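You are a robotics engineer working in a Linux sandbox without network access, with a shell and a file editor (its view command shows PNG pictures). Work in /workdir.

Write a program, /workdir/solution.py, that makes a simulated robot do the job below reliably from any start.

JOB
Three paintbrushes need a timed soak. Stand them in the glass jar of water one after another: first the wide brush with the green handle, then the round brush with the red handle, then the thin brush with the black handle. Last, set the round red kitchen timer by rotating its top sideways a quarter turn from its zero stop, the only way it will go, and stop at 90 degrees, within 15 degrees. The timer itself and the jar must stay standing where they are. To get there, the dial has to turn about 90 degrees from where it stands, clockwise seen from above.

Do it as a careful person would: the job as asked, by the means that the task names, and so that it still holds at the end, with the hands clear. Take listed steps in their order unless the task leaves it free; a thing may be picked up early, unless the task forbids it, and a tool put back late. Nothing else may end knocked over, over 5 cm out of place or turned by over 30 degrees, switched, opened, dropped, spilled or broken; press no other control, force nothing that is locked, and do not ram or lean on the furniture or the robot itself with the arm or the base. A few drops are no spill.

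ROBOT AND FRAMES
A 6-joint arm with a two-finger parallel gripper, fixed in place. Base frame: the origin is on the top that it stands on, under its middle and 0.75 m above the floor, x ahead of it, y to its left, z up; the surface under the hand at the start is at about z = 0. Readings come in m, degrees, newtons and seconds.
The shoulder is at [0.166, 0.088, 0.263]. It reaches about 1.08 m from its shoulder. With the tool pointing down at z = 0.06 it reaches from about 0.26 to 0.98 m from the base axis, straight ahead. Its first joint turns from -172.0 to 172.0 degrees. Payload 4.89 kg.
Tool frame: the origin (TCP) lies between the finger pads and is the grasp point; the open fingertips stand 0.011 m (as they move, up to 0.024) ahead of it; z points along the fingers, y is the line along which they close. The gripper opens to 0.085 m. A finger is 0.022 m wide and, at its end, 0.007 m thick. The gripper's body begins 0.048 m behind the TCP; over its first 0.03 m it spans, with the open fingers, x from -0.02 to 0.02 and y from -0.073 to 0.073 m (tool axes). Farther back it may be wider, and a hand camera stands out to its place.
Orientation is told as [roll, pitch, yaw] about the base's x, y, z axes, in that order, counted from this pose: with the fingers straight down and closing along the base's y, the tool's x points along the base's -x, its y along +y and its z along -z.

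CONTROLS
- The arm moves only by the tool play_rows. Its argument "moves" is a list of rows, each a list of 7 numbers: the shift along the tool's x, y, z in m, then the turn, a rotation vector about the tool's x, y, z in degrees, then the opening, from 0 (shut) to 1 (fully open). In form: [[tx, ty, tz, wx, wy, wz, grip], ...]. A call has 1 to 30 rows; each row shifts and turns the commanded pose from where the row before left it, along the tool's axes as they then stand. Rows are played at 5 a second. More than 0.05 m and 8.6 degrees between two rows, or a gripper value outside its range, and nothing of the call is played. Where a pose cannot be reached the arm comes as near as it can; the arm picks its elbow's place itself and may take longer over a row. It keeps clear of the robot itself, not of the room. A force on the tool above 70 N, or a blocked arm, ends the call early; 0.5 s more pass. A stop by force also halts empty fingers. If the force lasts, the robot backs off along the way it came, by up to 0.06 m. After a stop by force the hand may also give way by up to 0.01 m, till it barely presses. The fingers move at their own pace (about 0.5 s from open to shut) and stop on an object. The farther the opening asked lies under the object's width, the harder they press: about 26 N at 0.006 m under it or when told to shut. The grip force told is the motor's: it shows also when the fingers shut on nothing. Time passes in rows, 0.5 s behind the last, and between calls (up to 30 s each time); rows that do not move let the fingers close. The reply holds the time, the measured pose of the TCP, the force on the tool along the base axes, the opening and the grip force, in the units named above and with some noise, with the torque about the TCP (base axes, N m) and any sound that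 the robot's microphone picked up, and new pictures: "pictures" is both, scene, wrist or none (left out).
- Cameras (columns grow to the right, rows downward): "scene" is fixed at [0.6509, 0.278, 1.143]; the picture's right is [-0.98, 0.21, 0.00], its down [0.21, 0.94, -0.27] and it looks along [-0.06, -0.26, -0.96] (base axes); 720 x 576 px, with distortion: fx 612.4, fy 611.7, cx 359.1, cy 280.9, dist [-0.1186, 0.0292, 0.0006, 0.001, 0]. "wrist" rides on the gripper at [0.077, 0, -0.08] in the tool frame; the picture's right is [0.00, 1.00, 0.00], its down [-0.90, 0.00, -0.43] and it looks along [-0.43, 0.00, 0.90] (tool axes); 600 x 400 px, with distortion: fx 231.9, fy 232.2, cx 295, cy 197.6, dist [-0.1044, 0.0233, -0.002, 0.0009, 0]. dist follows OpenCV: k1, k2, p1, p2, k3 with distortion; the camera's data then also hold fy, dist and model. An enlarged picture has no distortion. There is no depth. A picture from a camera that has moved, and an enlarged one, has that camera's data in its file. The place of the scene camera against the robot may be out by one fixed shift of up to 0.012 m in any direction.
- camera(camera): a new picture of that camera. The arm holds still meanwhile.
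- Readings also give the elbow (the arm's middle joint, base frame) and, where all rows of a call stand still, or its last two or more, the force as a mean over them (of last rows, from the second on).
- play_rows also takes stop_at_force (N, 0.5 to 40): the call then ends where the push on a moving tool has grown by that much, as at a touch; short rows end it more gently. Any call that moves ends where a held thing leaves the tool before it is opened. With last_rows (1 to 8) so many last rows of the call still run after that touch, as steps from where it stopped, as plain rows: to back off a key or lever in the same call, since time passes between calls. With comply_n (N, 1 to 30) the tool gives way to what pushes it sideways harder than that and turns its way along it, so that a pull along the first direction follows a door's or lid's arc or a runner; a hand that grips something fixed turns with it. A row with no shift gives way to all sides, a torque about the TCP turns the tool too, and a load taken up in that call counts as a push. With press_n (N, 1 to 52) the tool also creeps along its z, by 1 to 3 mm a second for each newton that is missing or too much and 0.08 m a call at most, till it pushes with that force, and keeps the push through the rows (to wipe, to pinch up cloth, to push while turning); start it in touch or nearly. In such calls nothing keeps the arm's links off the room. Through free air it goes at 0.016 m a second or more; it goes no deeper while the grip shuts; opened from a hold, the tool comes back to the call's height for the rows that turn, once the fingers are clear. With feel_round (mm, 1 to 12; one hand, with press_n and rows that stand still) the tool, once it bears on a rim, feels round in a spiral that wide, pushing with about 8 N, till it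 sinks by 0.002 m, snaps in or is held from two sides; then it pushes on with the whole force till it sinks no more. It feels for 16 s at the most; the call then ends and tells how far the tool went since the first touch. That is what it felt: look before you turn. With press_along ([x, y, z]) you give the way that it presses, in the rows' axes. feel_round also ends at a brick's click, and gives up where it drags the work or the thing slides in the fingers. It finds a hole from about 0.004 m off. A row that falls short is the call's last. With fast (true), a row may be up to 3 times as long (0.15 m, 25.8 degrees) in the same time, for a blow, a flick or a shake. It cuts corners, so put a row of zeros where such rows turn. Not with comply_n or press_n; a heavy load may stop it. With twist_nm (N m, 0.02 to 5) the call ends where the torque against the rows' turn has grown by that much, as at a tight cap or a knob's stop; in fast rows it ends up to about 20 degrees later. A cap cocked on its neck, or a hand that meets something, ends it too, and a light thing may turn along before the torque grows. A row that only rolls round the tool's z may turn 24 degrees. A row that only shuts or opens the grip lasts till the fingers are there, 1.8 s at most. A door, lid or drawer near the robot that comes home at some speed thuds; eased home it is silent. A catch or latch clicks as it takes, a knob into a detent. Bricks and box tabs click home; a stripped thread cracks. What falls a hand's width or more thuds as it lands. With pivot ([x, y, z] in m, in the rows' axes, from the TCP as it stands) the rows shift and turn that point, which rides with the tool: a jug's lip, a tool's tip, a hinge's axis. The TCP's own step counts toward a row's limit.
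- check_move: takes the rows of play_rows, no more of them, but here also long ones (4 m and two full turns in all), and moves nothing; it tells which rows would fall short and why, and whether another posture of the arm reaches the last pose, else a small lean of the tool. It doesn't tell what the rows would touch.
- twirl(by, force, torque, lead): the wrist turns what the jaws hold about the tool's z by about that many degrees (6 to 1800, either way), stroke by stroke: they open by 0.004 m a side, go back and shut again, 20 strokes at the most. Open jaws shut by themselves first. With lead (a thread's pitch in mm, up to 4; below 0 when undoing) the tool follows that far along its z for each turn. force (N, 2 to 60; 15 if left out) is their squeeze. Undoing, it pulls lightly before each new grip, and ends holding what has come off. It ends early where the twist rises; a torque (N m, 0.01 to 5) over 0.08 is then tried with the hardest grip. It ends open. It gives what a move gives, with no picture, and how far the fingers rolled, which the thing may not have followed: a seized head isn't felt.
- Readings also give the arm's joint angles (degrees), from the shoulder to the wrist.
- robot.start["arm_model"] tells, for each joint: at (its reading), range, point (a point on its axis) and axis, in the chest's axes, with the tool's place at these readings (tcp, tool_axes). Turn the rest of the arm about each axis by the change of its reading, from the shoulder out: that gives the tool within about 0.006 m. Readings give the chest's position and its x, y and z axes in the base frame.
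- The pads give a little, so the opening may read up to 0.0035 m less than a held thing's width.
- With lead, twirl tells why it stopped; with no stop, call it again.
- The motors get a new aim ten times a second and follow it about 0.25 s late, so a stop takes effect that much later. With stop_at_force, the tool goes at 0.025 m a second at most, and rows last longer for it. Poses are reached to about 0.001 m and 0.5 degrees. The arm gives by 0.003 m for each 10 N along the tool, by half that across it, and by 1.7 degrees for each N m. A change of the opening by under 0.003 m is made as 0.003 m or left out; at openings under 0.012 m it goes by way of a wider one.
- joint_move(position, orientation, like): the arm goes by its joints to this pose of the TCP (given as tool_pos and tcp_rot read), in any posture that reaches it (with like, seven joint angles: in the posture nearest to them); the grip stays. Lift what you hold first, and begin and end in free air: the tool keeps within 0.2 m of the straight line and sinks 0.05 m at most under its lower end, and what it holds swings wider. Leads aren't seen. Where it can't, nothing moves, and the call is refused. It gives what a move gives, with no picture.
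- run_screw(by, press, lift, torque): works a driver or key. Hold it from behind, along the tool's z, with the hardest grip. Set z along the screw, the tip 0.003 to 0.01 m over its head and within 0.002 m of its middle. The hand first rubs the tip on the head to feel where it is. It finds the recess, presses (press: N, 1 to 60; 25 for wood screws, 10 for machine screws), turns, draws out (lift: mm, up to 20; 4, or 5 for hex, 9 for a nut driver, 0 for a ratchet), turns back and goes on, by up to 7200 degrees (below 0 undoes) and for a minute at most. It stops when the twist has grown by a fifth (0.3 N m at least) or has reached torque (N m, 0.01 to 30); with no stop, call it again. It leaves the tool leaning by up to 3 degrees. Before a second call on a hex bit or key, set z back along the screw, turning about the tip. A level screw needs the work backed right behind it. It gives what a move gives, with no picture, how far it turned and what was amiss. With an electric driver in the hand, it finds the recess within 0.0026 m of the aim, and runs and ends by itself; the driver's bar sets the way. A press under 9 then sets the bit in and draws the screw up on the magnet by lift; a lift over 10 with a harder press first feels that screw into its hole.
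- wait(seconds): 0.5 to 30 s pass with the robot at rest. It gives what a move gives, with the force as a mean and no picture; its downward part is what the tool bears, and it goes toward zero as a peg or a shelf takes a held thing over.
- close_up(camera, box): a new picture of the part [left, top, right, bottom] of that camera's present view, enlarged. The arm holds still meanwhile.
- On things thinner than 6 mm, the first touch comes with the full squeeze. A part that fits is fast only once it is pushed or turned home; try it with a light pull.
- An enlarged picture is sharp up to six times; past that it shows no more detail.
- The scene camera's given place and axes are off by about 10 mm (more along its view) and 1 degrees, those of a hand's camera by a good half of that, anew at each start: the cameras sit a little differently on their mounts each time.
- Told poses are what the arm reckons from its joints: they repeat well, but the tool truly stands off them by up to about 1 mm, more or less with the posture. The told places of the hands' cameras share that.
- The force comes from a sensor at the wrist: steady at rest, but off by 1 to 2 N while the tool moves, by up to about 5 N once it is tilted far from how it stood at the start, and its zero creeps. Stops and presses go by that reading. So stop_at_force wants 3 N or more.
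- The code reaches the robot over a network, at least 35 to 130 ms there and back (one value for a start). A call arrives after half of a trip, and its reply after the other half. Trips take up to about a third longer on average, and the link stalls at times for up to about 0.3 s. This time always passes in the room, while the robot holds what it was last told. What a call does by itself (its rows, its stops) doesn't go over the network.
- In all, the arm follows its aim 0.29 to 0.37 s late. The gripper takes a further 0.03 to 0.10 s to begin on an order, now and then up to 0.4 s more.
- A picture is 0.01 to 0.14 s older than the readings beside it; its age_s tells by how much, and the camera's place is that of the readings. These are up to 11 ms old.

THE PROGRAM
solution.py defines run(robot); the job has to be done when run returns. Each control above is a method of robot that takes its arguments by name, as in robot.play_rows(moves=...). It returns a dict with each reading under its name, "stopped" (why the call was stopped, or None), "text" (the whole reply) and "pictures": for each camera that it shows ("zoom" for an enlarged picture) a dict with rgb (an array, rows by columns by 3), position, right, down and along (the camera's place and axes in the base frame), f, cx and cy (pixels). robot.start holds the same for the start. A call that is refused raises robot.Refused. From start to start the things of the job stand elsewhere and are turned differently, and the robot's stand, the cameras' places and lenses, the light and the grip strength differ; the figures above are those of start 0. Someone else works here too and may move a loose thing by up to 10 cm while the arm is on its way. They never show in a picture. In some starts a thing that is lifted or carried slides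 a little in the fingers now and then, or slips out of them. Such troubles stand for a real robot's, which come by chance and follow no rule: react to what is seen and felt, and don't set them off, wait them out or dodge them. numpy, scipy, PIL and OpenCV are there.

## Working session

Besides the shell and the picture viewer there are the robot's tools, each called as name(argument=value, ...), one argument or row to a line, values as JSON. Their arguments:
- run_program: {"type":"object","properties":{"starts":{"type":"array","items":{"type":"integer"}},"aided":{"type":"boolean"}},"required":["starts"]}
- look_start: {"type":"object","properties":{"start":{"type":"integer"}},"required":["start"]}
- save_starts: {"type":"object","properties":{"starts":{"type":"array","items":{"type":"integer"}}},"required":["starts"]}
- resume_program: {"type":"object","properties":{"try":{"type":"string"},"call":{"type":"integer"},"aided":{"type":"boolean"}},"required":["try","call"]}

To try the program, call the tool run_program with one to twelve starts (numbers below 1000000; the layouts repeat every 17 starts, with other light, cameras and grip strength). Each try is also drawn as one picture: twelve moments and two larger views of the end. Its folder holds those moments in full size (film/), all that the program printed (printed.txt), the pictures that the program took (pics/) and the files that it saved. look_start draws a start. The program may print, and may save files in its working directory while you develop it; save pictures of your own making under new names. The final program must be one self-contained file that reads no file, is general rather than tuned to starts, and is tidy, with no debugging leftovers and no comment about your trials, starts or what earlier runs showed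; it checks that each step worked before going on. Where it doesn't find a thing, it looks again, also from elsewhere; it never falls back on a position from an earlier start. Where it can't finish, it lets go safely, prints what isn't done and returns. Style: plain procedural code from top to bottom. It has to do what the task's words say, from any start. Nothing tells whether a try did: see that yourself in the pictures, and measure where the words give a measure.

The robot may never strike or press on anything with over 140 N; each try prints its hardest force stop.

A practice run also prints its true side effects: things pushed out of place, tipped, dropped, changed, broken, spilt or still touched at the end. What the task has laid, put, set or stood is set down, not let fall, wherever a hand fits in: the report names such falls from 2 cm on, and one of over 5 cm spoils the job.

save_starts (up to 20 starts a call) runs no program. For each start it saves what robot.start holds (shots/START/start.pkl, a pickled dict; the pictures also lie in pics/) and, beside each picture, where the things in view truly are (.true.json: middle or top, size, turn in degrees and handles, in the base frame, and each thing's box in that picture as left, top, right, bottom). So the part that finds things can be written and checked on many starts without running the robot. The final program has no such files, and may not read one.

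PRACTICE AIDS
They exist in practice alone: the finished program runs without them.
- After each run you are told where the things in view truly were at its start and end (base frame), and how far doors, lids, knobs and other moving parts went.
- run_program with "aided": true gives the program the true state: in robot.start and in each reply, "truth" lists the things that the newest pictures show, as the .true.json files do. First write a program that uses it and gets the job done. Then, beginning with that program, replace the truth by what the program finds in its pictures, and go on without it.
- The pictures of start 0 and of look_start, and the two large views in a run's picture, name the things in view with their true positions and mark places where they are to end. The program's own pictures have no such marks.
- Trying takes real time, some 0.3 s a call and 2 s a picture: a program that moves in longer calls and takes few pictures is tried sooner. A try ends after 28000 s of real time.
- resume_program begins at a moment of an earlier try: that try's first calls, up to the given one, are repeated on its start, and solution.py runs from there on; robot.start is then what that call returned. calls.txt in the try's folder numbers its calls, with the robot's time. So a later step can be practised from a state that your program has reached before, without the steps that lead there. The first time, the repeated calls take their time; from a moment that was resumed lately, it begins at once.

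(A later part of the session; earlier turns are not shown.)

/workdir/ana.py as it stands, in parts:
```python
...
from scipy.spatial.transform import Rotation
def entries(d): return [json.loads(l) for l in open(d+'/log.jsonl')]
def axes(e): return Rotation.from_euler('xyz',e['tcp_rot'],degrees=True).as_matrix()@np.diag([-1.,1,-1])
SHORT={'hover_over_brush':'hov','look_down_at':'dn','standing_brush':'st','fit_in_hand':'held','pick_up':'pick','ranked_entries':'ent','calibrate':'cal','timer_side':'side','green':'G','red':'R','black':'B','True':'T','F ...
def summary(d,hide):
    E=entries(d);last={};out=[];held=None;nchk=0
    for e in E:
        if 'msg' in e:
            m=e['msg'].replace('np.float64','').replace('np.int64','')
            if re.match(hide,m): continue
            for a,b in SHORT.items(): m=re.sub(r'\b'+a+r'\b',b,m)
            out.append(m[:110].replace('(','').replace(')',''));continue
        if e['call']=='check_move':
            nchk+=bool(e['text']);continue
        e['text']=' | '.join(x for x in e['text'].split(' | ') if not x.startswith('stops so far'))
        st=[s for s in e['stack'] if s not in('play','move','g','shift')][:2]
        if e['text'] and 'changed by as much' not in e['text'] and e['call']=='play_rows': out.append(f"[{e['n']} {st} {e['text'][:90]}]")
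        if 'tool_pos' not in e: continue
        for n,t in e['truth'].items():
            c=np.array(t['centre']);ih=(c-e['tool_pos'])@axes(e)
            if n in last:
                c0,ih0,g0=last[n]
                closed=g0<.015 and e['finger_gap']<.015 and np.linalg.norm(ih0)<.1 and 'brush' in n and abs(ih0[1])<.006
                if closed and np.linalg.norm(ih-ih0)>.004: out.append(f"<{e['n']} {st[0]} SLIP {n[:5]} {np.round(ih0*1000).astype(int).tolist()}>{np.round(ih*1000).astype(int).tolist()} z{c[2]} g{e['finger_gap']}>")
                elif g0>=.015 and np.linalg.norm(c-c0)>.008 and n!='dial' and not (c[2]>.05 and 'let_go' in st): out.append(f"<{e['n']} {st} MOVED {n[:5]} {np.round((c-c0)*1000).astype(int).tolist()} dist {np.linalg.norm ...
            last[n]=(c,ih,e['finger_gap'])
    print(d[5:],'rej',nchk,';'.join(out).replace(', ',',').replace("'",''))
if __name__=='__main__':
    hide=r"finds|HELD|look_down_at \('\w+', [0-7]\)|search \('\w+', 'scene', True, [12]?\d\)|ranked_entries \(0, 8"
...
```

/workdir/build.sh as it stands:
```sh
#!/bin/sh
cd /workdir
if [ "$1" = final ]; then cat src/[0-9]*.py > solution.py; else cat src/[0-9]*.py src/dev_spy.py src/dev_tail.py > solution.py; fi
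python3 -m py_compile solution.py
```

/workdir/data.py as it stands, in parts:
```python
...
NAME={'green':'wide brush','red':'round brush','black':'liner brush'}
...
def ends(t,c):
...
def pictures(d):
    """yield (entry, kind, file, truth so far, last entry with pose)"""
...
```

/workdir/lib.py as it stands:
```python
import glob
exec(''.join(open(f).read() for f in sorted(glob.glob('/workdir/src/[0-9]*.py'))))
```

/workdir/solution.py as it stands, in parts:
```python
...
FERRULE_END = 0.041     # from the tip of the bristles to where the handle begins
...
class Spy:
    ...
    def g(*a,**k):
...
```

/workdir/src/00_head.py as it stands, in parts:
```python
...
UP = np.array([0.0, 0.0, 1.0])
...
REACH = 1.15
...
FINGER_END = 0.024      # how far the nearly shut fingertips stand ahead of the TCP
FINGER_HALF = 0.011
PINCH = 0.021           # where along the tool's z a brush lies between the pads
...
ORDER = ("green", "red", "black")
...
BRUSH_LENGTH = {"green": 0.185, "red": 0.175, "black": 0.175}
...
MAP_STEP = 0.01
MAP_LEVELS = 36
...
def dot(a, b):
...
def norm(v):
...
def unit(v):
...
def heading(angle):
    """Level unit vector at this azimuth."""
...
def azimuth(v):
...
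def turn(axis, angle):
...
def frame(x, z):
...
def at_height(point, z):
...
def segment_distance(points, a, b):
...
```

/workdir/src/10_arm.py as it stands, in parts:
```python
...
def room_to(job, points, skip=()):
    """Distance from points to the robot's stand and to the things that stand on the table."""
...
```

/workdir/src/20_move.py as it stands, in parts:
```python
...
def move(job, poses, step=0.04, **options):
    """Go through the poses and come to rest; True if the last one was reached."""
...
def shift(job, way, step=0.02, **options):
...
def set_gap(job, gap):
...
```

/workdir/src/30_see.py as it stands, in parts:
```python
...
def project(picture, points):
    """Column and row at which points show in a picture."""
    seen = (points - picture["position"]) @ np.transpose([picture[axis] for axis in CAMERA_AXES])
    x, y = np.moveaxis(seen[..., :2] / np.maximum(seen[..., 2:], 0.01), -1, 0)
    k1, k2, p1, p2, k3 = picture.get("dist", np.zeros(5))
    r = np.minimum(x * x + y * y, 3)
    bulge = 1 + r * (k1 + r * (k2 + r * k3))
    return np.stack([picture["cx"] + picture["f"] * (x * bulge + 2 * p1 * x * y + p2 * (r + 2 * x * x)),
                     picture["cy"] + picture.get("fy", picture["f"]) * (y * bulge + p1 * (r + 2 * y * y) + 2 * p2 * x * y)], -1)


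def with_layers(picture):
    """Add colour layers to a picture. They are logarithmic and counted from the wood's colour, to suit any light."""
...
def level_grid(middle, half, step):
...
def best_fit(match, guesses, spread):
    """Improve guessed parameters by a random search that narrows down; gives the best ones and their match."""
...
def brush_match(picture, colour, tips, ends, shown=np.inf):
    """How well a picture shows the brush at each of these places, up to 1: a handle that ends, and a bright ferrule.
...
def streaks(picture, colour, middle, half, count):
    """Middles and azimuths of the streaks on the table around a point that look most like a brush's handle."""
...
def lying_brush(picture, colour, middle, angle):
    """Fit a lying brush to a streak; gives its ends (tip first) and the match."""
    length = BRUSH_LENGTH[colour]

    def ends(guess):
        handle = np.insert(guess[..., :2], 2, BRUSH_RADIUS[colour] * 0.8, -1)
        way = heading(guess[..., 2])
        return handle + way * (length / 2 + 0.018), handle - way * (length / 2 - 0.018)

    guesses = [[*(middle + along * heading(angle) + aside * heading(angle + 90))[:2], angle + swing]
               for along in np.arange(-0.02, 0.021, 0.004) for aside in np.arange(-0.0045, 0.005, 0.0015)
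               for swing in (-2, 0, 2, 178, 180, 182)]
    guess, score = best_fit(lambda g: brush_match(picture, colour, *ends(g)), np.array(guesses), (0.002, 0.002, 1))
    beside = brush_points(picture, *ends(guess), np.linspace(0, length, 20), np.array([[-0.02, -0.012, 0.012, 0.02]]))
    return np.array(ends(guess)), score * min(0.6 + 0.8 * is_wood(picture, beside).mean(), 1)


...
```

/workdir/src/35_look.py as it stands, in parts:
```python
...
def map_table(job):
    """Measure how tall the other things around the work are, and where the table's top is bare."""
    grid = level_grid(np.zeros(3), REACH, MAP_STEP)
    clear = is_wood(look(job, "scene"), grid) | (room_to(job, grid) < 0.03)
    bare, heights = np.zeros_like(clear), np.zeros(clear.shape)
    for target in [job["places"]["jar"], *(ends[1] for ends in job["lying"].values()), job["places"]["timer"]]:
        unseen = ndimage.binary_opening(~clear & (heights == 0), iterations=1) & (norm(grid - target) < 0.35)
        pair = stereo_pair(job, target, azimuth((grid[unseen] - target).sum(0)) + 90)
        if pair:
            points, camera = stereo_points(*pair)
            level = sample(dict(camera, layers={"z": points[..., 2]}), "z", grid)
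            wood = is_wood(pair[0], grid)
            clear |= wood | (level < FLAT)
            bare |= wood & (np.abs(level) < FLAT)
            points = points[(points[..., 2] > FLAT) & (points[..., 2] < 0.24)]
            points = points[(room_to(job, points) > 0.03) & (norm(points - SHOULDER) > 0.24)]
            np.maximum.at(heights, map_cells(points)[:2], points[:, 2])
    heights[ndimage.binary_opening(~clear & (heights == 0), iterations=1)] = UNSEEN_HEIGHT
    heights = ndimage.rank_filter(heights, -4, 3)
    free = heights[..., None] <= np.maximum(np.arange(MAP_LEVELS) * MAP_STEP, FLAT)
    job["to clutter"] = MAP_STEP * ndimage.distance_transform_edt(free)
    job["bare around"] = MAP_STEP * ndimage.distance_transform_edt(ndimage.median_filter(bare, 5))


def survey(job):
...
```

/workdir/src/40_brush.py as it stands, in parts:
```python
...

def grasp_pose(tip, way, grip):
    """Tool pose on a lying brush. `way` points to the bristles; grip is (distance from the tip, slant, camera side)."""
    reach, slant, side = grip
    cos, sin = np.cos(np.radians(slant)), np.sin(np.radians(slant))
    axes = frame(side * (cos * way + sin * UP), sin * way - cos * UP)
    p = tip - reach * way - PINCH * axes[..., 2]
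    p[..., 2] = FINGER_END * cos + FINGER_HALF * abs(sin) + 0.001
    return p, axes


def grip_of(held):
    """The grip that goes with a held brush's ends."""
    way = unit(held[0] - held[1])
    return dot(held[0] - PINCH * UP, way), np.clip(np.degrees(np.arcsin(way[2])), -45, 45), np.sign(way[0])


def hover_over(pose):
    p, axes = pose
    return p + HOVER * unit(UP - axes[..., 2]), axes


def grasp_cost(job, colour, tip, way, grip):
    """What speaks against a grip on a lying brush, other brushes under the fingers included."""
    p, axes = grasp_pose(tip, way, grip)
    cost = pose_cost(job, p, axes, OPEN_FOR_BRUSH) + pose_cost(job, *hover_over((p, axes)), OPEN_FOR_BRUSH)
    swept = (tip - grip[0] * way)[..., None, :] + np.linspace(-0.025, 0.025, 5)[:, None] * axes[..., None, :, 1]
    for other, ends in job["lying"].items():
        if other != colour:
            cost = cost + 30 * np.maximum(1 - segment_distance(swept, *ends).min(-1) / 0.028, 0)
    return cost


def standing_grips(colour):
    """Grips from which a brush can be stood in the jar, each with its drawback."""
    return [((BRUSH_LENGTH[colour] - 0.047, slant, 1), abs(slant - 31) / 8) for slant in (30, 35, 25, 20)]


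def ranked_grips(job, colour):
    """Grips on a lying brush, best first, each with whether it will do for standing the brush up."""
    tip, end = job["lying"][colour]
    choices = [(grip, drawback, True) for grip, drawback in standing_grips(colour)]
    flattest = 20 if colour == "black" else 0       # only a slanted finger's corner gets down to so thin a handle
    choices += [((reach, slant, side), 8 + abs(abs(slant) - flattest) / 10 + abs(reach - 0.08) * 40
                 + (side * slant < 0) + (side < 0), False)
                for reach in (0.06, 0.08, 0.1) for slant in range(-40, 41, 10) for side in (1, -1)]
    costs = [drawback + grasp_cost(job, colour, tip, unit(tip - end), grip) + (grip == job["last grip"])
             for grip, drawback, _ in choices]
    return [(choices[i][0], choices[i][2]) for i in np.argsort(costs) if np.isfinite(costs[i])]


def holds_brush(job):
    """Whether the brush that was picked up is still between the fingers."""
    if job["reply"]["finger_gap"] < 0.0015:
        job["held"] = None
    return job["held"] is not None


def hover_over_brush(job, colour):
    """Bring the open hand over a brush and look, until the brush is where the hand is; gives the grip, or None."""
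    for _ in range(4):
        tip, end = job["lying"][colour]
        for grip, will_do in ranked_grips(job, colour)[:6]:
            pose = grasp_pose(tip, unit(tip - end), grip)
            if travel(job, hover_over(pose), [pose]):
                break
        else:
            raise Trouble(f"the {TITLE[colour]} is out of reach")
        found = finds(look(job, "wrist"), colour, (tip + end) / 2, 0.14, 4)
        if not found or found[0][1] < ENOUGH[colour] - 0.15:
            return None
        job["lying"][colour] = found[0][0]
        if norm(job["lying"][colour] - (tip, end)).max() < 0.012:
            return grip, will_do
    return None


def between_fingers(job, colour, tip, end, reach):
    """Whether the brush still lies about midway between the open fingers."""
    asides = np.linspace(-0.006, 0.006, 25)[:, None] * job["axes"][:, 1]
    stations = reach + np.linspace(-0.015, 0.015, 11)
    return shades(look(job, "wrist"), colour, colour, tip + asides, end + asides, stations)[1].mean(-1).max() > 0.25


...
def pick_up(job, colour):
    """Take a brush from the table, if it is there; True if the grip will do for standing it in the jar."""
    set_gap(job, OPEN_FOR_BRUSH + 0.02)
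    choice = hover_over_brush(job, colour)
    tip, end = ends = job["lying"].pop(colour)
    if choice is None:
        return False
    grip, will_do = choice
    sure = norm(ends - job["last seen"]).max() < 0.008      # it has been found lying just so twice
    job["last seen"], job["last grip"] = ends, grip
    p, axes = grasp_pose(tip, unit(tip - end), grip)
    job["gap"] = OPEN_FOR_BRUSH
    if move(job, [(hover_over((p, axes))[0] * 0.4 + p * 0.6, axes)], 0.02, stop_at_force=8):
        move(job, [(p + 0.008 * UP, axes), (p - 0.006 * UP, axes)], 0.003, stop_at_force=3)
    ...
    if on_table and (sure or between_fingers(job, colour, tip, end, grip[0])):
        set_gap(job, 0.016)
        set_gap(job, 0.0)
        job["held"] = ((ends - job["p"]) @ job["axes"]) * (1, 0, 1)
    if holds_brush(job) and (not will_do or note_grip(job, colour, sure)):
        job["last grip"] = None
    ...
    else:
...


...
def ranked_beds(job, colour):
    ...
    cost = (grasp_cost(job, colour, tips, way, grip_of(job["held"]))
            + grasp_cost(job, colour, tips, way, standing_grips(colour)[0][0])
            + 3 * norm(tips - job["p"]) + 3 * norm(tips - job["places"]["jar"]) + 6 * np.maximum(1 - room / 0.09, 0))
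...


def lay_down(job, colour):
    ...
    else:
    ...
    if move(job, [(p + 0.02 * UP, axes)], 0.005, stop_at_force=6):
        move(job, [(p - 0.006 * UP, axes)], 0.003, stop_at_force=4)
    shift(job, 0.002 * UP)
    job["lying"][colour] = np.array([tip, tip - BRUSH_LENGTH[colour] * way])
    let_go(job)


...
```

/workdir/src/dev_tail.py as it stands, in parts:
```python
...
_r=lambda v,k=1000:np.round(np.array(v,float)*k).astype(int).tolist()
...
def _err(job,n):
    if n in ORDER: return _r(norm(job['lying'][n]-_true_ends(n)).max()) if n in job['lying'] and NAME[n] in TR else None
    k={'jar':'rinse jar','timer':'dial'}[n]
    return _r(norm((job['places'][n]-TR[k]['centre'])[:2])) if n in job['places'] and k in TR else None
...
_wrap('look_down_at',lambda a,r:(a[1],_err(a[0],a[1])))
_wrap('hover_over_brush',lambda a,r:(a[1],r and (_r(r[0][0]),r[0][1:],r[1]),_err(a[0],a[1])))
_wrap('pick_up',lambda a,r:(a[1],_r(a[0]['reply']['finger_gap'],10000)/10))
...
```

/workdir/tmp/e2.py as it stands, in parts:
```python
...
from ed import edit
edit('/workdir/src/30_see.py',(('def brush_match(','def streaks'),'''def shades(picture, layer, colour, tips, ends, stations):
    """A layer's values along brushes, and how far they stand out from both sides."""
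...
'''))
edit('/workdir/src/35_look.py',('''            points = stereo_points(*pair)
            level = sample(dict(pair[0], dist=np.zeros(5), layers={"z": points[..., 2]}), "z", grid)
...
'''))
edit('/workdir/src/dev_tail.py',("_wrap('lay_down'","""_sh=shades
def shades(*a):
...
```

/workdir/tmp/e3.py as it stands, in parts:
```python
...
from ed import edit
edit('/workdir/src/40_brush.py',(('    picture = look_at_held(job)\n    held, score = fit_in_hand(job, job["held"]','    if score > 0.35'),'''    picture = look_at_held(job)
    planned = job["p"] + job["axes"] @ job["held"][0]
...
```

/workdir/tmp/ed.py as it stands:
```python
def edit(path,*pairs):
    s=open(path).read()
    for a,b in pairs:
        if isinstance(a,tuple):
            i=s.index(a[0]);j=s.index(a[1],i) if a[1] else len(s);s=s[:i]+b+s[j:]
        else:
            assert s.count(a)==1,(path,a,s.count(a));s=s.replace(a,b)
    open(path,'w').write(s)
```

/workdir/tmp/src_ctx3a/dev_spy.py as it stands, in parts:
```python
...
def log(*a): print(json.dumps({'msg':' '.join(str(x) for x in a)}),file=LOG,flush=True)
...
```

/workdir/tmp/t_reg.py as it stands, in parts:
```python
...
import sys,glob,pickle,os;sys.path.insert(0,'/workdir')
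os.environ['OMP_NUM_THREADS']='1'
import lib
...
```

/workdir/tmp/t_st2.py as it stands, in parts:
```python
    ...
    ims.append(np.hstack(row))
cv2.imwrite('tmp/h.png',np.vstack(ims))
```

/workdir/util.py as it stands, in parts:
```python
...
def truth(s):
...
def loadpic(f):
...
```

View /workdir/tmp/s.png

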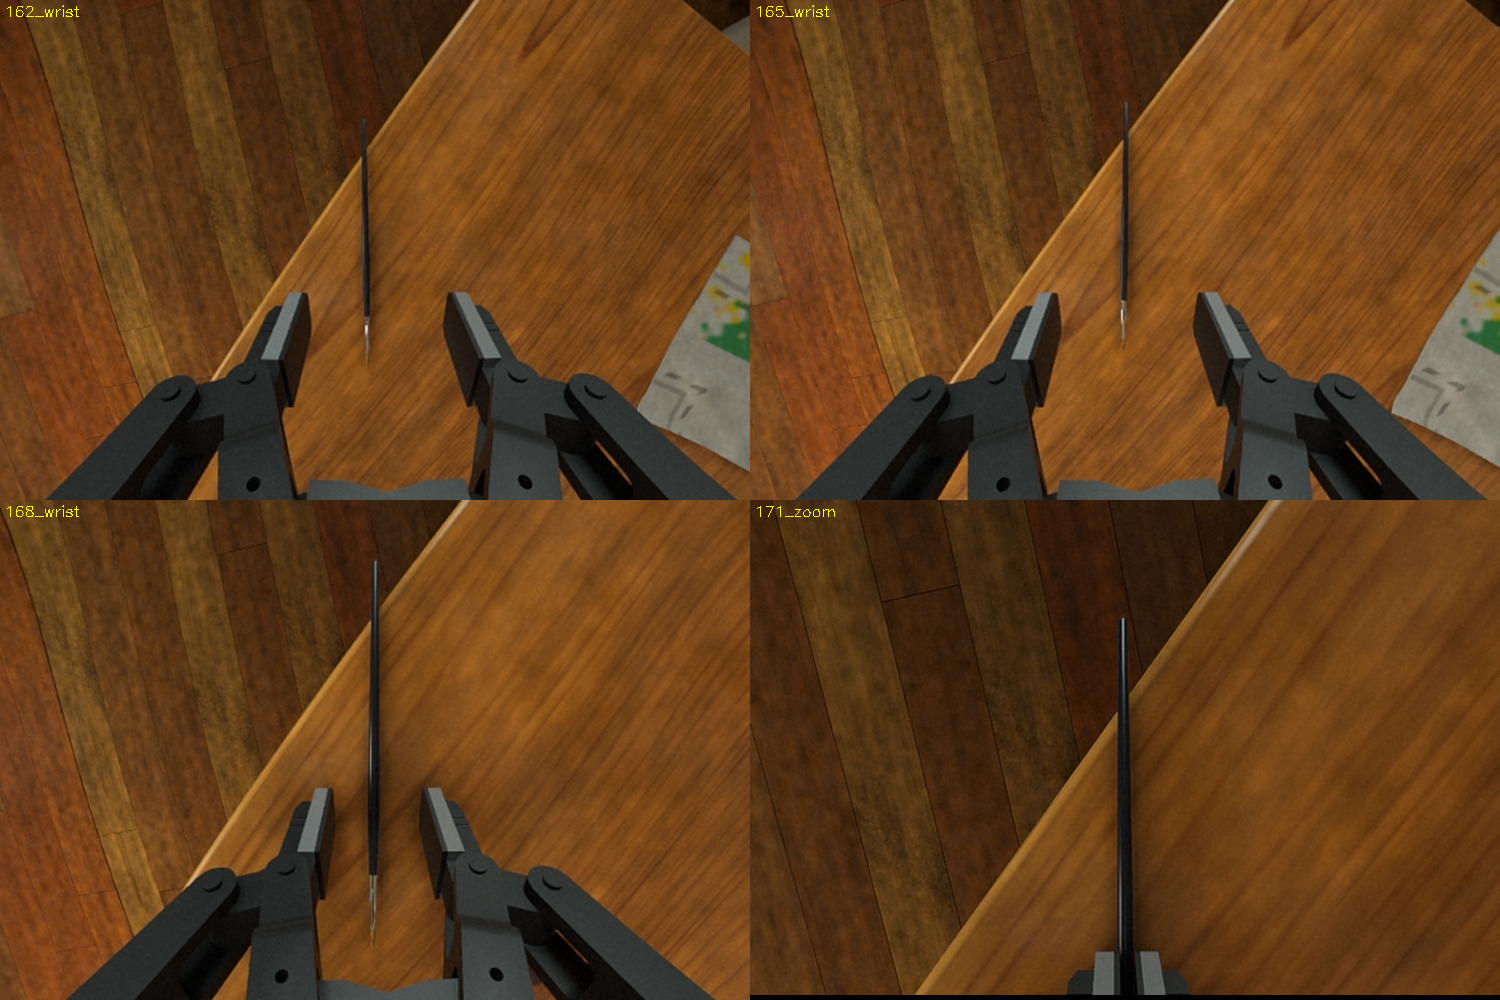

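```bash
cd /workdir && cat > tmp/blackset.py <<'E'
import sys,glob,pickle,os;sys.path.insert(0,'/workdir')
os.environ['OMP_NUM_THREADS']='1'
import lib
from lib import *
import data,util
from ana import entries,axes as AX
def cases(col='black',pat='runs/0*'):
    for d in sorted(glob.glob(pat)):
        if not os.path.exists(d+'/log.jsonl') or d<'runs/013': continue
        m=[e['msg'] for e in entries(d) if e.get('msg','').startswith('calibrate')]
        if not m: continue
        off,soff=np.array(eval(m[0][10:])[:2])/1000
        for e,k,f,T,pose in data.pictures(d):
            t=T.get(data.NAME[col])
            if t is None or t['centre'][2]>.01 or not({'search','hover_over_brush'}&set(e['stack'])) or k=='scene' or 'search' in e['stack'] and k=='wrist': continue
            c=util.loadpic(f);scene=e['args'].get('camera')=='scene';c['position']=c['position']+(soff if scene else AX(pose)@off)
            E=np.array(data.ends(t,col));px=project(c,E);h,w=c['rgb'].shape[:2]
            if not((px>0).all() and (px<(w,h)).all()): continue
            if norm(px.mean(0)-(w/2,h/2))>(90 if k=='zoom' else 130): continue
            if k=='wrist' and norm(E.mean(0)-pose['tool_pos'])>.15: continue
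            yield f[5:],k,with_layers(c),E
if __name__=='__main__':
    rows=[]
    for f,k,c,E in cases():
        S=list(zip(*streaks(c,'black',E.mean(0),.06,1)))
        if not S: continue
        e,s=lying_brush(c,'black',*S[0]);flip=dot(e[0]-e[1],E[0]-E[1])<0
        way=unit(e[1]-e[0])*(-1 if flip else 1);tip=e[0]+way*dot(E[0]-e[0],way)
        P=tip+np.arange(-.03,.21,.0004)[None,:,None]*way+np.arange(-.007,.007,.0004)[:,None,None]*np.cross(UP,way)
        uv=project(c,P).astype(np.float32);im=np.clip(cv2.remap(c['rgb'],uv[...,0],uv[...,1],cv2.INTER_LINEAR)[...,::-1]*1.3,0,255).astype(np.uint8)
        im=np.hstack([im,np.zeros((len(im),130,3),np.uint8)]);cv2.putText(im,f"{f[:11]} {k[0]}{s*100:.0f}{'F' if flip else ''}",(600,22),0,.4,(255,255,255));rows.append(im)
    rows+=[rows[0]*0]*(len(rows)%2);n=len(rows)//2
    cv2.imwrite('tmp/h.png',np.hstack([np.vstack(rows[:n]),np.vstack(rows[n:])]))
E
python3 tmp/blackset.py
```

```text
(no output)
```

View /workdir/tmp/h.png

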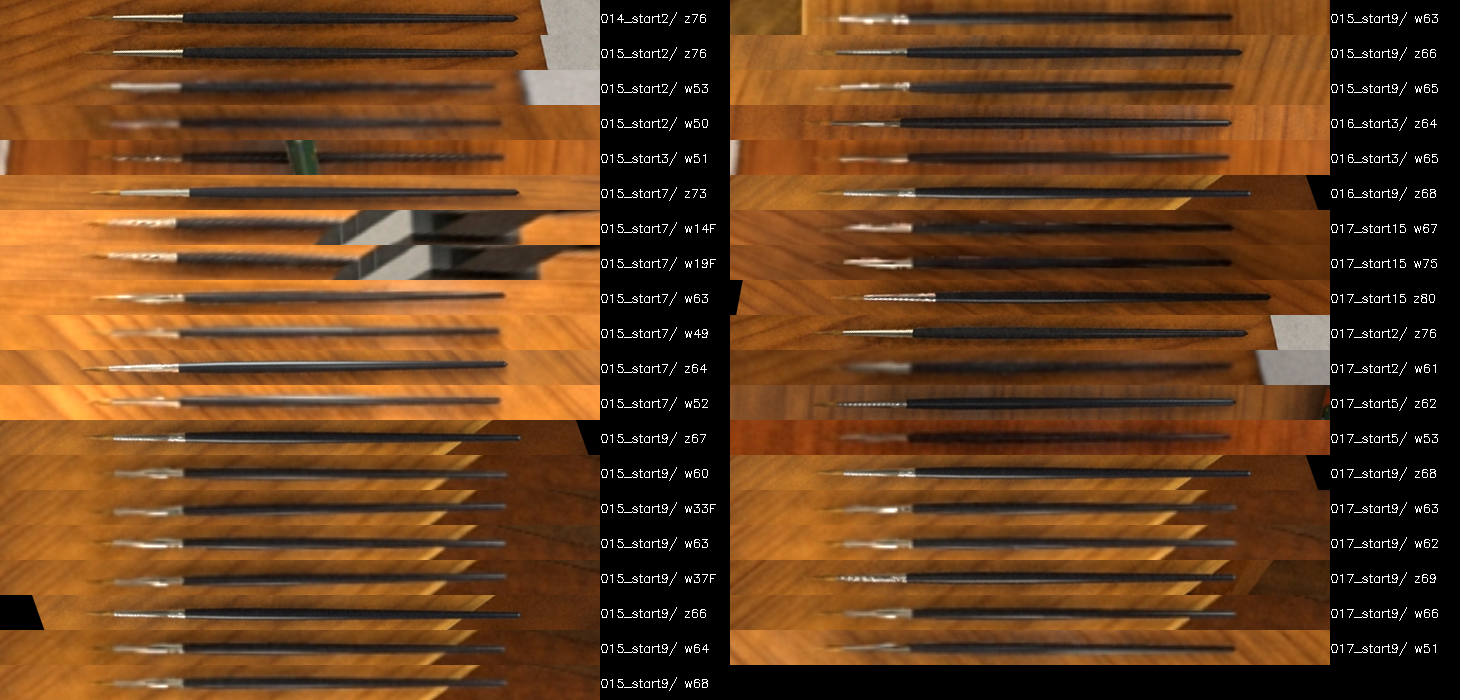

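```bash
cd /workdir && cat > tmp/e4.py <<'E'
import sys;sys.path.insert(0,'/workdir/tmp')
from ed import edit
edit('/workdir/src/30_see.py',(('    guesses = [[*(middle + along','    beside = brush_points'),'''    fits = []
    for way in (angle, angle + 180):
        guesses = [[*(middle + along * heading(way) + aside * heading(way + 90))[:2], way + swing]
                   for along in np.arange(-0.044, 0.045, 0.004) for aside in np.arange(-0.0045, 0.005, 0.0015)
                   for swing in (-2, 0, 2)]
        fits.append(best_fit(lambda g: brush_match(picture, colour, *ends(g)), np.array(guesses), (0.002, 0.002, 1)))
    guess, score = max(fits, key=lambda fit: fit[1])
'''))
E
python3 tmp/e4.py; cat > tmp/t_flip.py <<'E'
import sys,time;sys.path.insert(0,'/workdir/tmp')
from blackset import *
bf=lib.best_fit;L=[]
def spy(*a):
    r=bf(*a);L.append(r[1]);return r
lib.best_fit=spy
for col in ORDER:
    out=[];t=time.time()
    for f,k,c,E in cases(col):
        S=list(zip(*streaks(c,col,E.mean(0),.06,1)))
        if not S: continue
        e,s=lib.lying_brush(c,col,*S[0]);flip=dot(e[0]-e[1],E[0]-E[1])<0
        out.append(f"{k[0]}{s*100:.0f}/{min(L[-2:])*100:.0f}{'F' if flip else ''}")
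    print(col,' '.join(out),(time.time()-t)/len(out))
E
python3 tmp/t_flip.py
```

```text
green z83/54 w76/49 z83/54 w76/47 z83/45 w66/36 w84/48 w83/50 z74/54 w61/36 w61/38 z76/50 w70/40 z79/48 w70/42 z82/56 w82/49 z83/44 w67/39 w69/43 w70/31 z81/56 w68/44 w85/48 z81/48 w87/54 w87/55 w77/48 z83/54 w65/39 w79/49 z84/53 w75/42 z91/54 w81/51 w73/48 z81/56 w81/46 0.46054860165244654
red z79/48 w68/41 z74/47 w67/43 z69/54 w74/43 w68/43 z80/51 w70/43 z62/50 w72/43 w65/44 z71/47 w66/41 z79/48 w70/45 z83/52 w71/38 w67/43 z74/49 w63/40 z74/48 w65/39 w66/47 z75/50 w70/47 z74/57 w70/33 z74/48 w71/34 z74/48 w67/36 w74/49 z83/52 w70/37 w74/45 z74/49 w75/47 w70/47 z68/40 w68/47 z66/39 w71/48 z69/40 w70/49 z70/40 w68/47 z68/40 w69/49 z70/41 w70/50 z64/40 w71/50 z69/42 w70/50 z67/41 w72/50 z63/38 w71/48 z67/42 w71/48 z67/40 w69/48 z61/37 w71/49 z66/42 w72/49 z71/42 w62/40 z79/48 w69/42 z81/52 w57/29 w70/44 z74/49 w70/43 w68/44 0.4637179684329343
black z76/48 z76/48 w53/29 w50/34 w51/39 z73/47 w16/13F w26/19 w63/41 w49/37 z64/48 w52/38 z67/51 w60/38 w64/40 w63/43 w60/41 z66/50 w64/43 w68/44 w63/44 z66/47 w65/45 z64/46 w65/45 z68/51 w67/37 w75/36 z80/51 z76/48 w61/40 z62/46 w53/35 z68/51 w63/44 w62/41 z69/48 w66/40 w51/40 0.5187080762325189
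```

```bash
cd /workdir && grep -ho "passed its limit at [0-9]* N" runs/*/log.jsonl runs/*/log.txt 2>/dev/null | sort | uniq -c; cat > tmp/e5.py <<'E'
import sys;sys.path.insert(0,'/workdir/tmp')
from ed import edit
edit('/workdir/src/40_brush.py',
('for reach in (0.06, 0.08, 0.1) for slant','for reach in (0.03, 0.045, 0.06, 0.08, 0.1, 0.12, 0.14) for slant'),
('''        set_gap(job, 0.016)
''','''        if colour != "black":       # shutting fingers grow longer, and only the thinnest handle needs them to scrape
            shift(job, 0.0012 * UP)
        set_gap(job, 0.016)
'''),
('''        move(job, [(p - 0.006 * UP, axes)], 0.003, stop_at_force=4)
    shift(job, 0.002 * UP)
''','''        move(job, [(p + 0.001 * UP, axes)], 0.003, stop_at_force=4)
'''))
edit('/workdir/src/35_look.py',('''    heights = ndimage.rank_filter(heights, -4, 3)
''','''    job["bare around"] = MAP_STEP * ndimage.distance_transform_edt(ndimage.median_filter(bare, 5))
    heights = ndimage.rank_filter(heights, -4, 3) * (job["bare around"] < 0.035)
'''),('''ndimage.distance_transform_edt(free)
    job["bare around"] = MAP_STEP * ndimage.distance_transform_edt(ndimage.median_filter(bare, 5))
''','''ndimage.distance_transform_edt(free)
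'''))
E
python3 tmp/e5.py; cat > tmp/t_moved.py <<'E'
import sys;sys.path.insert(0,'/workdir')
import os;os.environ['OMP_NUM_THREADS']='1'
from lib import *
import util,data
from multiprocessing import Pool
def one(s):
    T={}
    for k in (s+34,s+17,s): T.update(util.truth(k))
    cells=level_grid(np.zeros(3),REACH,MAP_STEP).shape[:2];rng=np.random.default_rng(s);out=[]
    job={'places':{'jar':at_height(T['rinse jar']['centre'],0),'timer':at_height(T['dial']['centre'],0)},'standing':{},'to clutter':np.ones((*cells,MAP_LEVELS)),'last grip':None}
    L={c:np.array(data.ends(T[data.NAME[c]],c)) for c in ORDER};n=0
    for i,c in enumerate(ORDER):
        for _ in range(8):
            E=L[c]+rng.uniform(.04,.1)*heading(rng.uniform(0,360));job['lying']={o:L[o] for o in ORDER[i+1:]};pts=np.linspace(*E,20)
            if room_to(dict(job,standing={}),pts).min()<.008 or any(segment_distance(pts,*e).min()<.012 for e in job['lying'].values()): continue
            job['lying'][c]=E;n+=1;G=ranked_grips(job,c)
            cost=grasp_cost(job,c,E[0],unit(E[0]-E[1]),G[0][0]) if G else np.inf
            if cost>4: out.append((c,np.round(E.mean(0)[:2],2).tolist(),round(room_to(job,pts).min()*1000),G and G[0][0],round(float(cost),1)))
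    return s,n,out
if __name__=='__main__':
    for r in Pool(2).map(one,range(17)): print(str(r).replace("'",''))
E
time python3 tmp/t_moved.py
```

```text
     23 passed its limit at 70 N
      2 passed its limit at 74 N
(0, 23, [])
(1, 23, [])
(2, 24, [(red, [0.72, 0.58], 469, (0.128, 30, 1), 6.4)])
(3, 20, [])
(4, 19, [])
(5, 20, [])
(6, 24, [])
(7, 24, [(red, [0.72, -0.07], 128, (0.03, 0, -1), 6.9)])
(8, 22, [])
(9, 22, [])
(10, 22, [])
(11, 23, [])
(12, 24, [])
(13, 22, [])
(14, 20, [(red, [1.02, -0.0], 451, [], inf), (red, [1.05, 0.06], 476, [], inf), (red, [1.0, 0.0], 432, [], inf), (red, [1.02, 0.05], 446, [], inf)])
(15, 21, [])
(16, 24, [(red, [0.69, -0.69], 389, [], inf)])
real	0m47.725s
user	1m31.210s
sys	0m0.128s
```

```bash
cd /workdir && cat > tmp/e6.py <<'E'
import sys;sys.path.insert(0,'/workdir/tmp')
from ed import edit
edit('/workdir/src/40_brush.py',
(('def grasp_pose','def hover_over(pose)'),'''def grasp_pose(tip, way, grip):
    """Tool pose on a lying brush; `way` points to its bristles.

    A grip is: its distance from the tip, the fingers' slant along the brush, 1 if the camera stands toward the tip
    (else -1), and a skew, by which the shutting fingers turn the brush on the table.
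    """
    reach, slant, side, skew = np.moveaxis(np.array(grip, float)[..., None], -2, 0)
    cos, sin = np.cos(np.radians(slant)), np.sin(np.radians(slant))
    turned = heading(azimuth(way) + skew[..., 0])
    axes = frame(side * (cos * turned + sin * UP), sin * turned - cos * UP)
    p = (tip - reach * way - PINCH * axes[..., 2]) * (1, 1, 0)
    return p + (FINGER_END * cos + FINGER_HALF * np.abs(sin) + 0.001) * UP, axes


def grip_of(held):
    """The grip that goes with a held brush's ends."""
    way = unit(held[0] - held[1])
    return dot(held[0] - PINCH * UP, way), np.clip(np.degrees(np.arcsin(way[2])), -45, 45), np.sign(way[0]), 0


'''),
('''    swept = (tip - grip[0] * way)[..., None, :] + np.linspace''','''    swept = (p + PINCH * axes[..., 2])[..., None, :] + np.linspace'''),
(('def standing_grips','def holds_brush'),'''def standing_grips(colour):
    """Grips from which a brush can be stood in the jar."""
    return [(BRUSH_LENGTH[colour] - 0.047, slant, 1, 0) for slant in (30, 35, 25, 20)]


def ranked_grips(job, colour):
    """Grips on a lying brush, best first. Any but the standing ones serve only to lay it down in a better way."""
    tip, end = job["lying"][colour]
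    others = list(itertools.product((0.03, 0.045, 0.06, 0.08, 0.1, 0.12, 0.14), range(-40, 41, 10), (1, -1), (0, -15, 15, -30, 30)))
    reach, slant, side, skew = np.transpose(others)
    flattest = 20 if colour == "black" else 0       # only a slanted finger's corner gets down to so thin a handle
    drawbacks = 8 + abs(abs(slant) - flattest) / 10 + abs(reach - 0.08) * 40 + (side * slant < 0) + (side < 0) + abs(skew) / 5
    grips = standing_grips(colour) + others
    costs = np.r_[0, 0.4, 0.7, 1.3, drawbacks] + grasp_cost(job, colour, tip, unit(tip - end), grips)
    costs += [grip == job["last grip"] for grip in grips]
    return [grips[i] for i in np.argsort(costs) if np.isfinite(costs[i])]


'''),
('for grip, will_do in ranked_grips(job, colour)[:6]:','for grip in ranked_grips(job, colour)[:12]:'),
('            return grip, will_do\n','            return grip\n'),
('''    choice = hover_over_brush(job, colour)
    tip, end = ends = job["lying"].pop(colour)
    if choice is None:
        return False
    grip, will_do = choice
''','''    grip = hover_over_brush(job, colour)
    tip, end = ends = job["lying"].pop(colour)
    if grip is None:
        return False
    will_do = grip in standing_grips(colour)
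'''),
('''        job["held"] = ((ends - job["p"]) @ job["axes"]) * (1, 0, 1)
''','''        pinched = tip - grip[0] * unit(tip - end)
        job["held"] = ((pinched + (ends - pinched) @ turn(UP, grip[3]).T - job["p"]) @ job["axes"]) * (1, 0, 1)
'''),
('standing_grips(colour)[0][0])','standing_grips(colour)[0])'))
edit('/workdir/src/dev_tail.py',("r and (_r(r[0][0]),r[0][1:],r[1])","r and (_r(r[0]),r[1:])"))
E
python3 tmp/e6.py; sed -i 's/G\[0\]\[0\]/G[0]/g; s/range(8)/range(40)/; s/if cost>4/if cost>7/' tmp/t_moved.py; time python3 tmp/t_moved.py | cut -c1-400
```

```text
(0, 112, [])
(1, 111, [])
(2, 118, [])
(3, 107, [])
(4, 100, [])
(5, 96, [])
(6, 119, [])
(7, 118, [(red, [0.66, -0.09], 102, (0.128, 30, 1, 0), 16.9), (red, [0.69, -0.1], 125, (0.128, 30, 1, 0), 7.9)])
(8, 117, [])
(9, 108, [])
(10, 102, [])
(11, 114, [])
(12, 120, [])
(13, 115, [])
(14, 107, [(green, [0.7, -0.05], 111, (0.138, 30, 1, 0), 7.4)])
(15, 86, [])
(16, 111, [])
real	0m26.696s
user	0m47.182s
sys	0m0.188s
```

```bash
cd /workdir && python3 - <<'E'
import sys;sys.path.insert(0,'/workdir/tmp')
from ed import edit
edit('/workdir/src/40_brush.py',('    stations = reach + np.linspace(-0.015, 0.015, 11)\n','    stations = max(reach - 0.015, FERRULE_END) + np.linspace(0, 0.03, 11)\n'))
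E
./build.sh && cat >> solution.py <<'E'
_rg=ranked_grips;_cnt={}
_pu=pick_up
def pick_up(job,c):
    r=_pu(job,c);_cnt[c]=_cnt.get(c,0)+1;return r
def ranked_grips(job,c):
    G=_rg(job,c);k=_cnt.get(c,0)
    if k==0: return [g for g in G if abs(g[3])==30 and abs(g[1])==40] or G
    if k==1: return [g for g in G if abs(g[3])==15 and abs(g[1])==30] or G
    if k==2: return [g for g in G if g[0]==.03] or G
    return G
E
```

```text
(no output)
```

run_program(
  starts=[14,16],
  aided=true,
)

```text
start 14: the program ran to its end; ended at 629 s after 352 calls; force stops 0; side effects: none; picture: runs/018_start14/film.png
truly, at the start (base frame, m): wide brush middle [0.729, -0.01, 0.006], turned -60.0 degrees; rinse jar middle [0.526, -0.055, 0.046], turned -154.0 degrees; round brush middle [0.967, 0.04, 0.004], turned 86.0 degrees; liner brush middle [0.638, 0.02, 0.002], turned -96.0 degrees; dial middle [0.245, 0.103, 0.048], turned to 0.0 degrees (shut 0.0, open 355.0)
truly, at the end (base frame, m): wide brush middle [0.53, -0.073, 0.082], turned 108.0 degrees; rinse jar middle [0.526, -0.055, 0.046], turned -154.0 degrees; round brush middle [0.542, -0.068, 0.079], turned 99.0 degrees; liner brush middle [0.519, -0.076, 0.079], turned 117.0 degrees; dial middle [0.245, 0.104, 0.048], turned to 87.8 degrees (shut 0.0, open 355.0); wheel head middle [0.42, -0.235, 0.039], turned to -0.0 degrees (shut 0.0, open 360.0); practice canvas board middle [0.605, -0.235, 0.002], turned -176.0 degrees; gesso pump middle [0.735, -0.359, 0.173], slid to -0.0 (shut 0.0, open 0.013); black-tipped pen middle [0.503, -0.359, 0.005], turned -5.0 degrees; black-tipped pen cap middle [0.448, -0.356, 0.005], turned -6.0 degrees; kitchen timer middle [0.245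, 0.104, 0.017], turned -173.0 degrees; gesso bottle middle [0.735, -0.37, 0.07], turned -180.0 degrees; gesso cup middle [0.83, -0.22, 0.021], turned -180.0 degrees; half-done ring painting middle [0.215, -0.19, 0.002], turned 174.0 degrees
truly, parts that move: dial turns from 0 (shut) to 355 (open) degrees: 0 at the start, 0 to 89.8 on the way, 87.8 at the end; wheel head turns from 0 (shut) to 360 (open) degrees: -0 at the start, -0 to -0 on the way, -0 at the end; gesso pump slides from 0 (shut) to 13 (open) mm: -0 at the start, -0 to -0 on the way, -0 at the end; dryer drawer slides from 0 (shut) to 205 (open) mm: -0 at the start, -0 to -0 on the way, -0 at the end; tool drawer slides from 0 (shut) to 300 (open) mm: 0 at the start, 0 to 0 on the way, 0 at the end
Done: three brushes soak and the timer is set.

start 16: the program ran to its end; ended at 591 s after 320 calls; force stops 0; side effects: none; picture: runs/018_start16/film.png
truly, at the start (base frame, m): wide brush middle [0.515, -0.418, 0.006], turned -1.0 degrees; rinse jar middle [0.339, -0.438, 0.046], turned 135.0 degrees; round brush middle [0.695, -0.642, 0.004], turned 49.0 degrees; liner brush middle [0.413, -0.586, 0.002], turned -53.0 degrees; dial middle [0.271, -0.33, 0.048], turned to 0.0 degrees (shut 0.0, open 355.0); black paint flip lid middle [-0.127, -0.725, 0.099], turned to -0.0 degrees (shut 0.0, open 150.0); brown paint flip lid middle [-0.165, -0.691, 0.099], turned to -0.0 degrees (shut 0.0, open 150.0); white paint flip lid middle [-0.102, -0.755, 0.099], turned to -0.0 degrees (shut 0.0, open 150.0); black paint bottle cap middle [-0.127, -0.725, 0.087], turned 159.0 degrees; yellow paint pot lid middle [-0.035, -0.665, 0.029], turned 135.0 degrees; sponge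 middle [-0.028, -0.552, 0.016]; brown paint bottle cap middle [-0.165, -0.692, 0.087], turned 125.0 degrees; white paint bottle cap middle [-0.102, -0.755, 0.087], turned 113.0 degrees; pink paint flip lid middle [-0.063, -0.789, 0.099], turned to -0.0 degrees (shut 0.0, open 150.0); white paint pot lid middle [0.032, -0.704, 0.029], turned 135.0 degrees; black-tipped pen cap middle [0.065, -0.568, 0.005], turned -51.0 degrees
truly, at the end (base frame, m): wide brush middle [0.355, -0.428, 0.082], turned -140.0 degrees; rinse jar middle [0.339, -0.438, 0.046], turned 135.0 degrees; round brush middle [0.346, -0.42, 0.078], turned -147.0 degrees; liner brush middle [0.363, -0.437, 0.079], turned -129.0 degrees; dial middle [0.271, -0.33, 0.048], turned to 89.4 degrees (shut 0.0, open 355.0); kitchen timer middle [0.271, -0.33, 0.017], turned 76.0 degrees; wheel head middle [0.131, -0.463, 0.039], turned to -0.0 degrees (shut 0.0, open 360.0); practice canvas board middle [0.262, -0.594, 0.002], turned 139.0 degrees; gesso pump middle [0.266, -0.773, 0.173], slid to -0.0 (shut 0.0, open 0.013); black-tipped pen middle [0.102, -0.61, 0.005], turned -50.0 degrees; gesso cup middle [0.431, -0.742, 0.021], turned 135.0 degrees; black-tipped pen cap middle [0.065, -0.568, 0.005], turned -51.0 degrees; gesso bottle middle [0.258, -0.781, 0.07], turned 135.0 degrees; stirring stick middle [0.121, -0.699, 0.003], turned -42.0 degrees
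truly, parts that move: dial turns from 0 (shut) to 355 (open) degrees: 0 at the start, 0 to 91.9 on the way, 89.4 at the end; black paint flip lid turns from 0 (shut) to 150 (open) degrees: -0 at the start, -0 to -0 on the way, -0 at the end; brown paint flip lid turns from 0 (shut) to 150 (open) degrees: -0 at the start, -0 to -0 on the way, -0 at the end; white paint flip lid turns from 0 (shut) to 150 (open) degrees: -0 at the start, -0 to -0 on the way, -0 at the end; pink paint flip lid turns from 0 (shut) to 150 (open) degrees: -0 at the start, -0 to -0 on the way, -0 at the end; wheel head turns from 0 (shut) to 360 (open) degrees: -0 at the start, -0 to -0 on the way, -0 at the end; gesso pump slides from 0 (shut) to 13 (open) mm: -0 at the start, -0 to -0 on the way, -0 at the end; dryer drawer slides from 0 (shut) to 205 (open) mm: -0 at the start, -0 to -0 on the way, -0 at the end
Done: three brushes soak and the timer is set.
```

```bash
cd /workdir && python3 ana.py '-+side|search \(.\w+., .scene., True|ranked_en' runs/018_* | cut -c1-3500
```

```text
018_start14 rej 1 cal [5,-2,-2],[3,-8,0],0;hov G,80,40,1,-30,2;btw 79 1.0;pick G,12.0;lay_down G;hov G,80,30,1,15,2;btw 84 0.5;pick G,12.0;lay_down G;hov G,30,0,1,0,3;pick G,10.8;lay_down G;hov G,138,30,1,0,1;held 92,[0,1,0],2;[112 [pick_up,pick_up] stopped in row 6: the held thing left the tool; the commanded pose is now the measured one];<112 pick_up SLIP wide  [38,0,45]>[-5,0,104] z0.006 g0.0>;pick G,0.0;locate G,T;hov G,138,30,1,0,2;btw 86 -1.0;held 91,[0,1,0],1;pick G,8.8;[128 [follow,travel] heard: thud | stopped in row 8: the held thing left the tool; the commanded pose is now th];<128 follow SLIP wide  [37,0,47]>[-24,75,163] z0.006 g0.0>;locate G,T;hov G,138,30,1,0,2;btw 95 0.0;held 86,[0,0,0],2;pick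 G,8.8;held 80,[1,0,-1],1;st G,52,[1,1];hov R,80,40,1,-30,2;btw 73 1.0;pick R,8.8;[173 [follow,travel] heard: thud | stopped in row 11: the held thing left the tool; the commanded pose is now t];<173 follow SLIP round [-9,0,20]>[-54,-2,75] z0.005 g0.0>;lay_down R;search R,scene,F,None;search R,scene,F,None;search R,wrist,T,4;locate R,T;hov R,80,30,1,15,1;btw 81 0.5;pick R,8.4;lay_down R;hov R,30,0,1,0,1;btw 72 0.0;pick R,7.2;lay_down R;hov R,128,30,1,0,1;btw 91 1.0;held 73,[0,0,0],2;pick R,6.4;held 88,[1,0,1],1;st G,54,[3,4];st R,48,[3,2];hov B,None,1;pick B,56.4;locate B,T;hov B,80,30,1,15,1;btw 78 0.0;pick B,4.8;lay_down B;hov B,30,20,1,0,1;btw 78 0.5;pick B,4.0;lay_down B;hov B,128,30,1,0,3;btw 84 0.5;held 79,[0,1,0],3;pick B,3.6;held 66,[2,-2,-4],2;st G,56,[3,5];st R,49,[3,2];st B,31,[2,4];side 8,1.2;side 4,0.8;side 4,0.5;side 176,0.3;read_timer 99,98,27;twist_dial 93;side 179,1.1;read_timer 97,8,12;dial_angle 89,93,89.0;st G,54,[3,2];st R,48,[3,2];st B,27,[1,2]
018_start16 rej 0 cal [2,5,-1],[9,-3,0],1;hov G,80,40,1,30,4;btw 88 0.0;pick G,11.9;lay_down G;hov G,80,30,1,-15,3;btw 89 1.0;pick G,11.9;lay_down G;hov G,30,0,1,0,5;pick G,10.9;lay_down G;hov G,138,30,1,0,4;btw 52 1.0;held 90,[0,0,0],4;pick G,8.3;held 98,[0,0,1],4;st G,32,[2,2];hov R,80,40,1,-30,2;btw 78 2.5;pick R,8.9;lay_down R;hov R,80,30,1,15,1;btw 88 1.0;pick R,8.3;lay_down R;hov R,30,0,1,0,2;pick R,7.3;lay_down R;hov R,128,30,1,0,2;held 78,[0,-1,0],3;pick R,6.3;held 92,[1,0,1],2;st G,33,[2,1];st R,45,[3,3];hov B,80,40,1,30,3;btw 71 1.5;pick B,5.0;lay_down B;hov B,80,30,1,-15,1;btw 90 2.0;pick B,5.0;lay_down B;hov B,30,20,1,0,1;btw 79 0.5;pick B,4.0;lay_down B;hov B,128,30,1,0,2;held 76,[0,2,0],2;pick B,3.6;held 89,[2,0,-3],2;st G,32,[4,4];st R,41,[2,3];st B,39,[2,3];side 5,1.0;side 165,1.0;read_timer 346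,346,16;twist_dial 93;side 157,1.6;read_timer 346,75,12;dial_angle 91,93,91.1;st G,31,[3,2];st R,42,[3,4];st B,38,[2,4]
```

```bash
cd /workdir && ./build.sh
```

```text
(no output)
```

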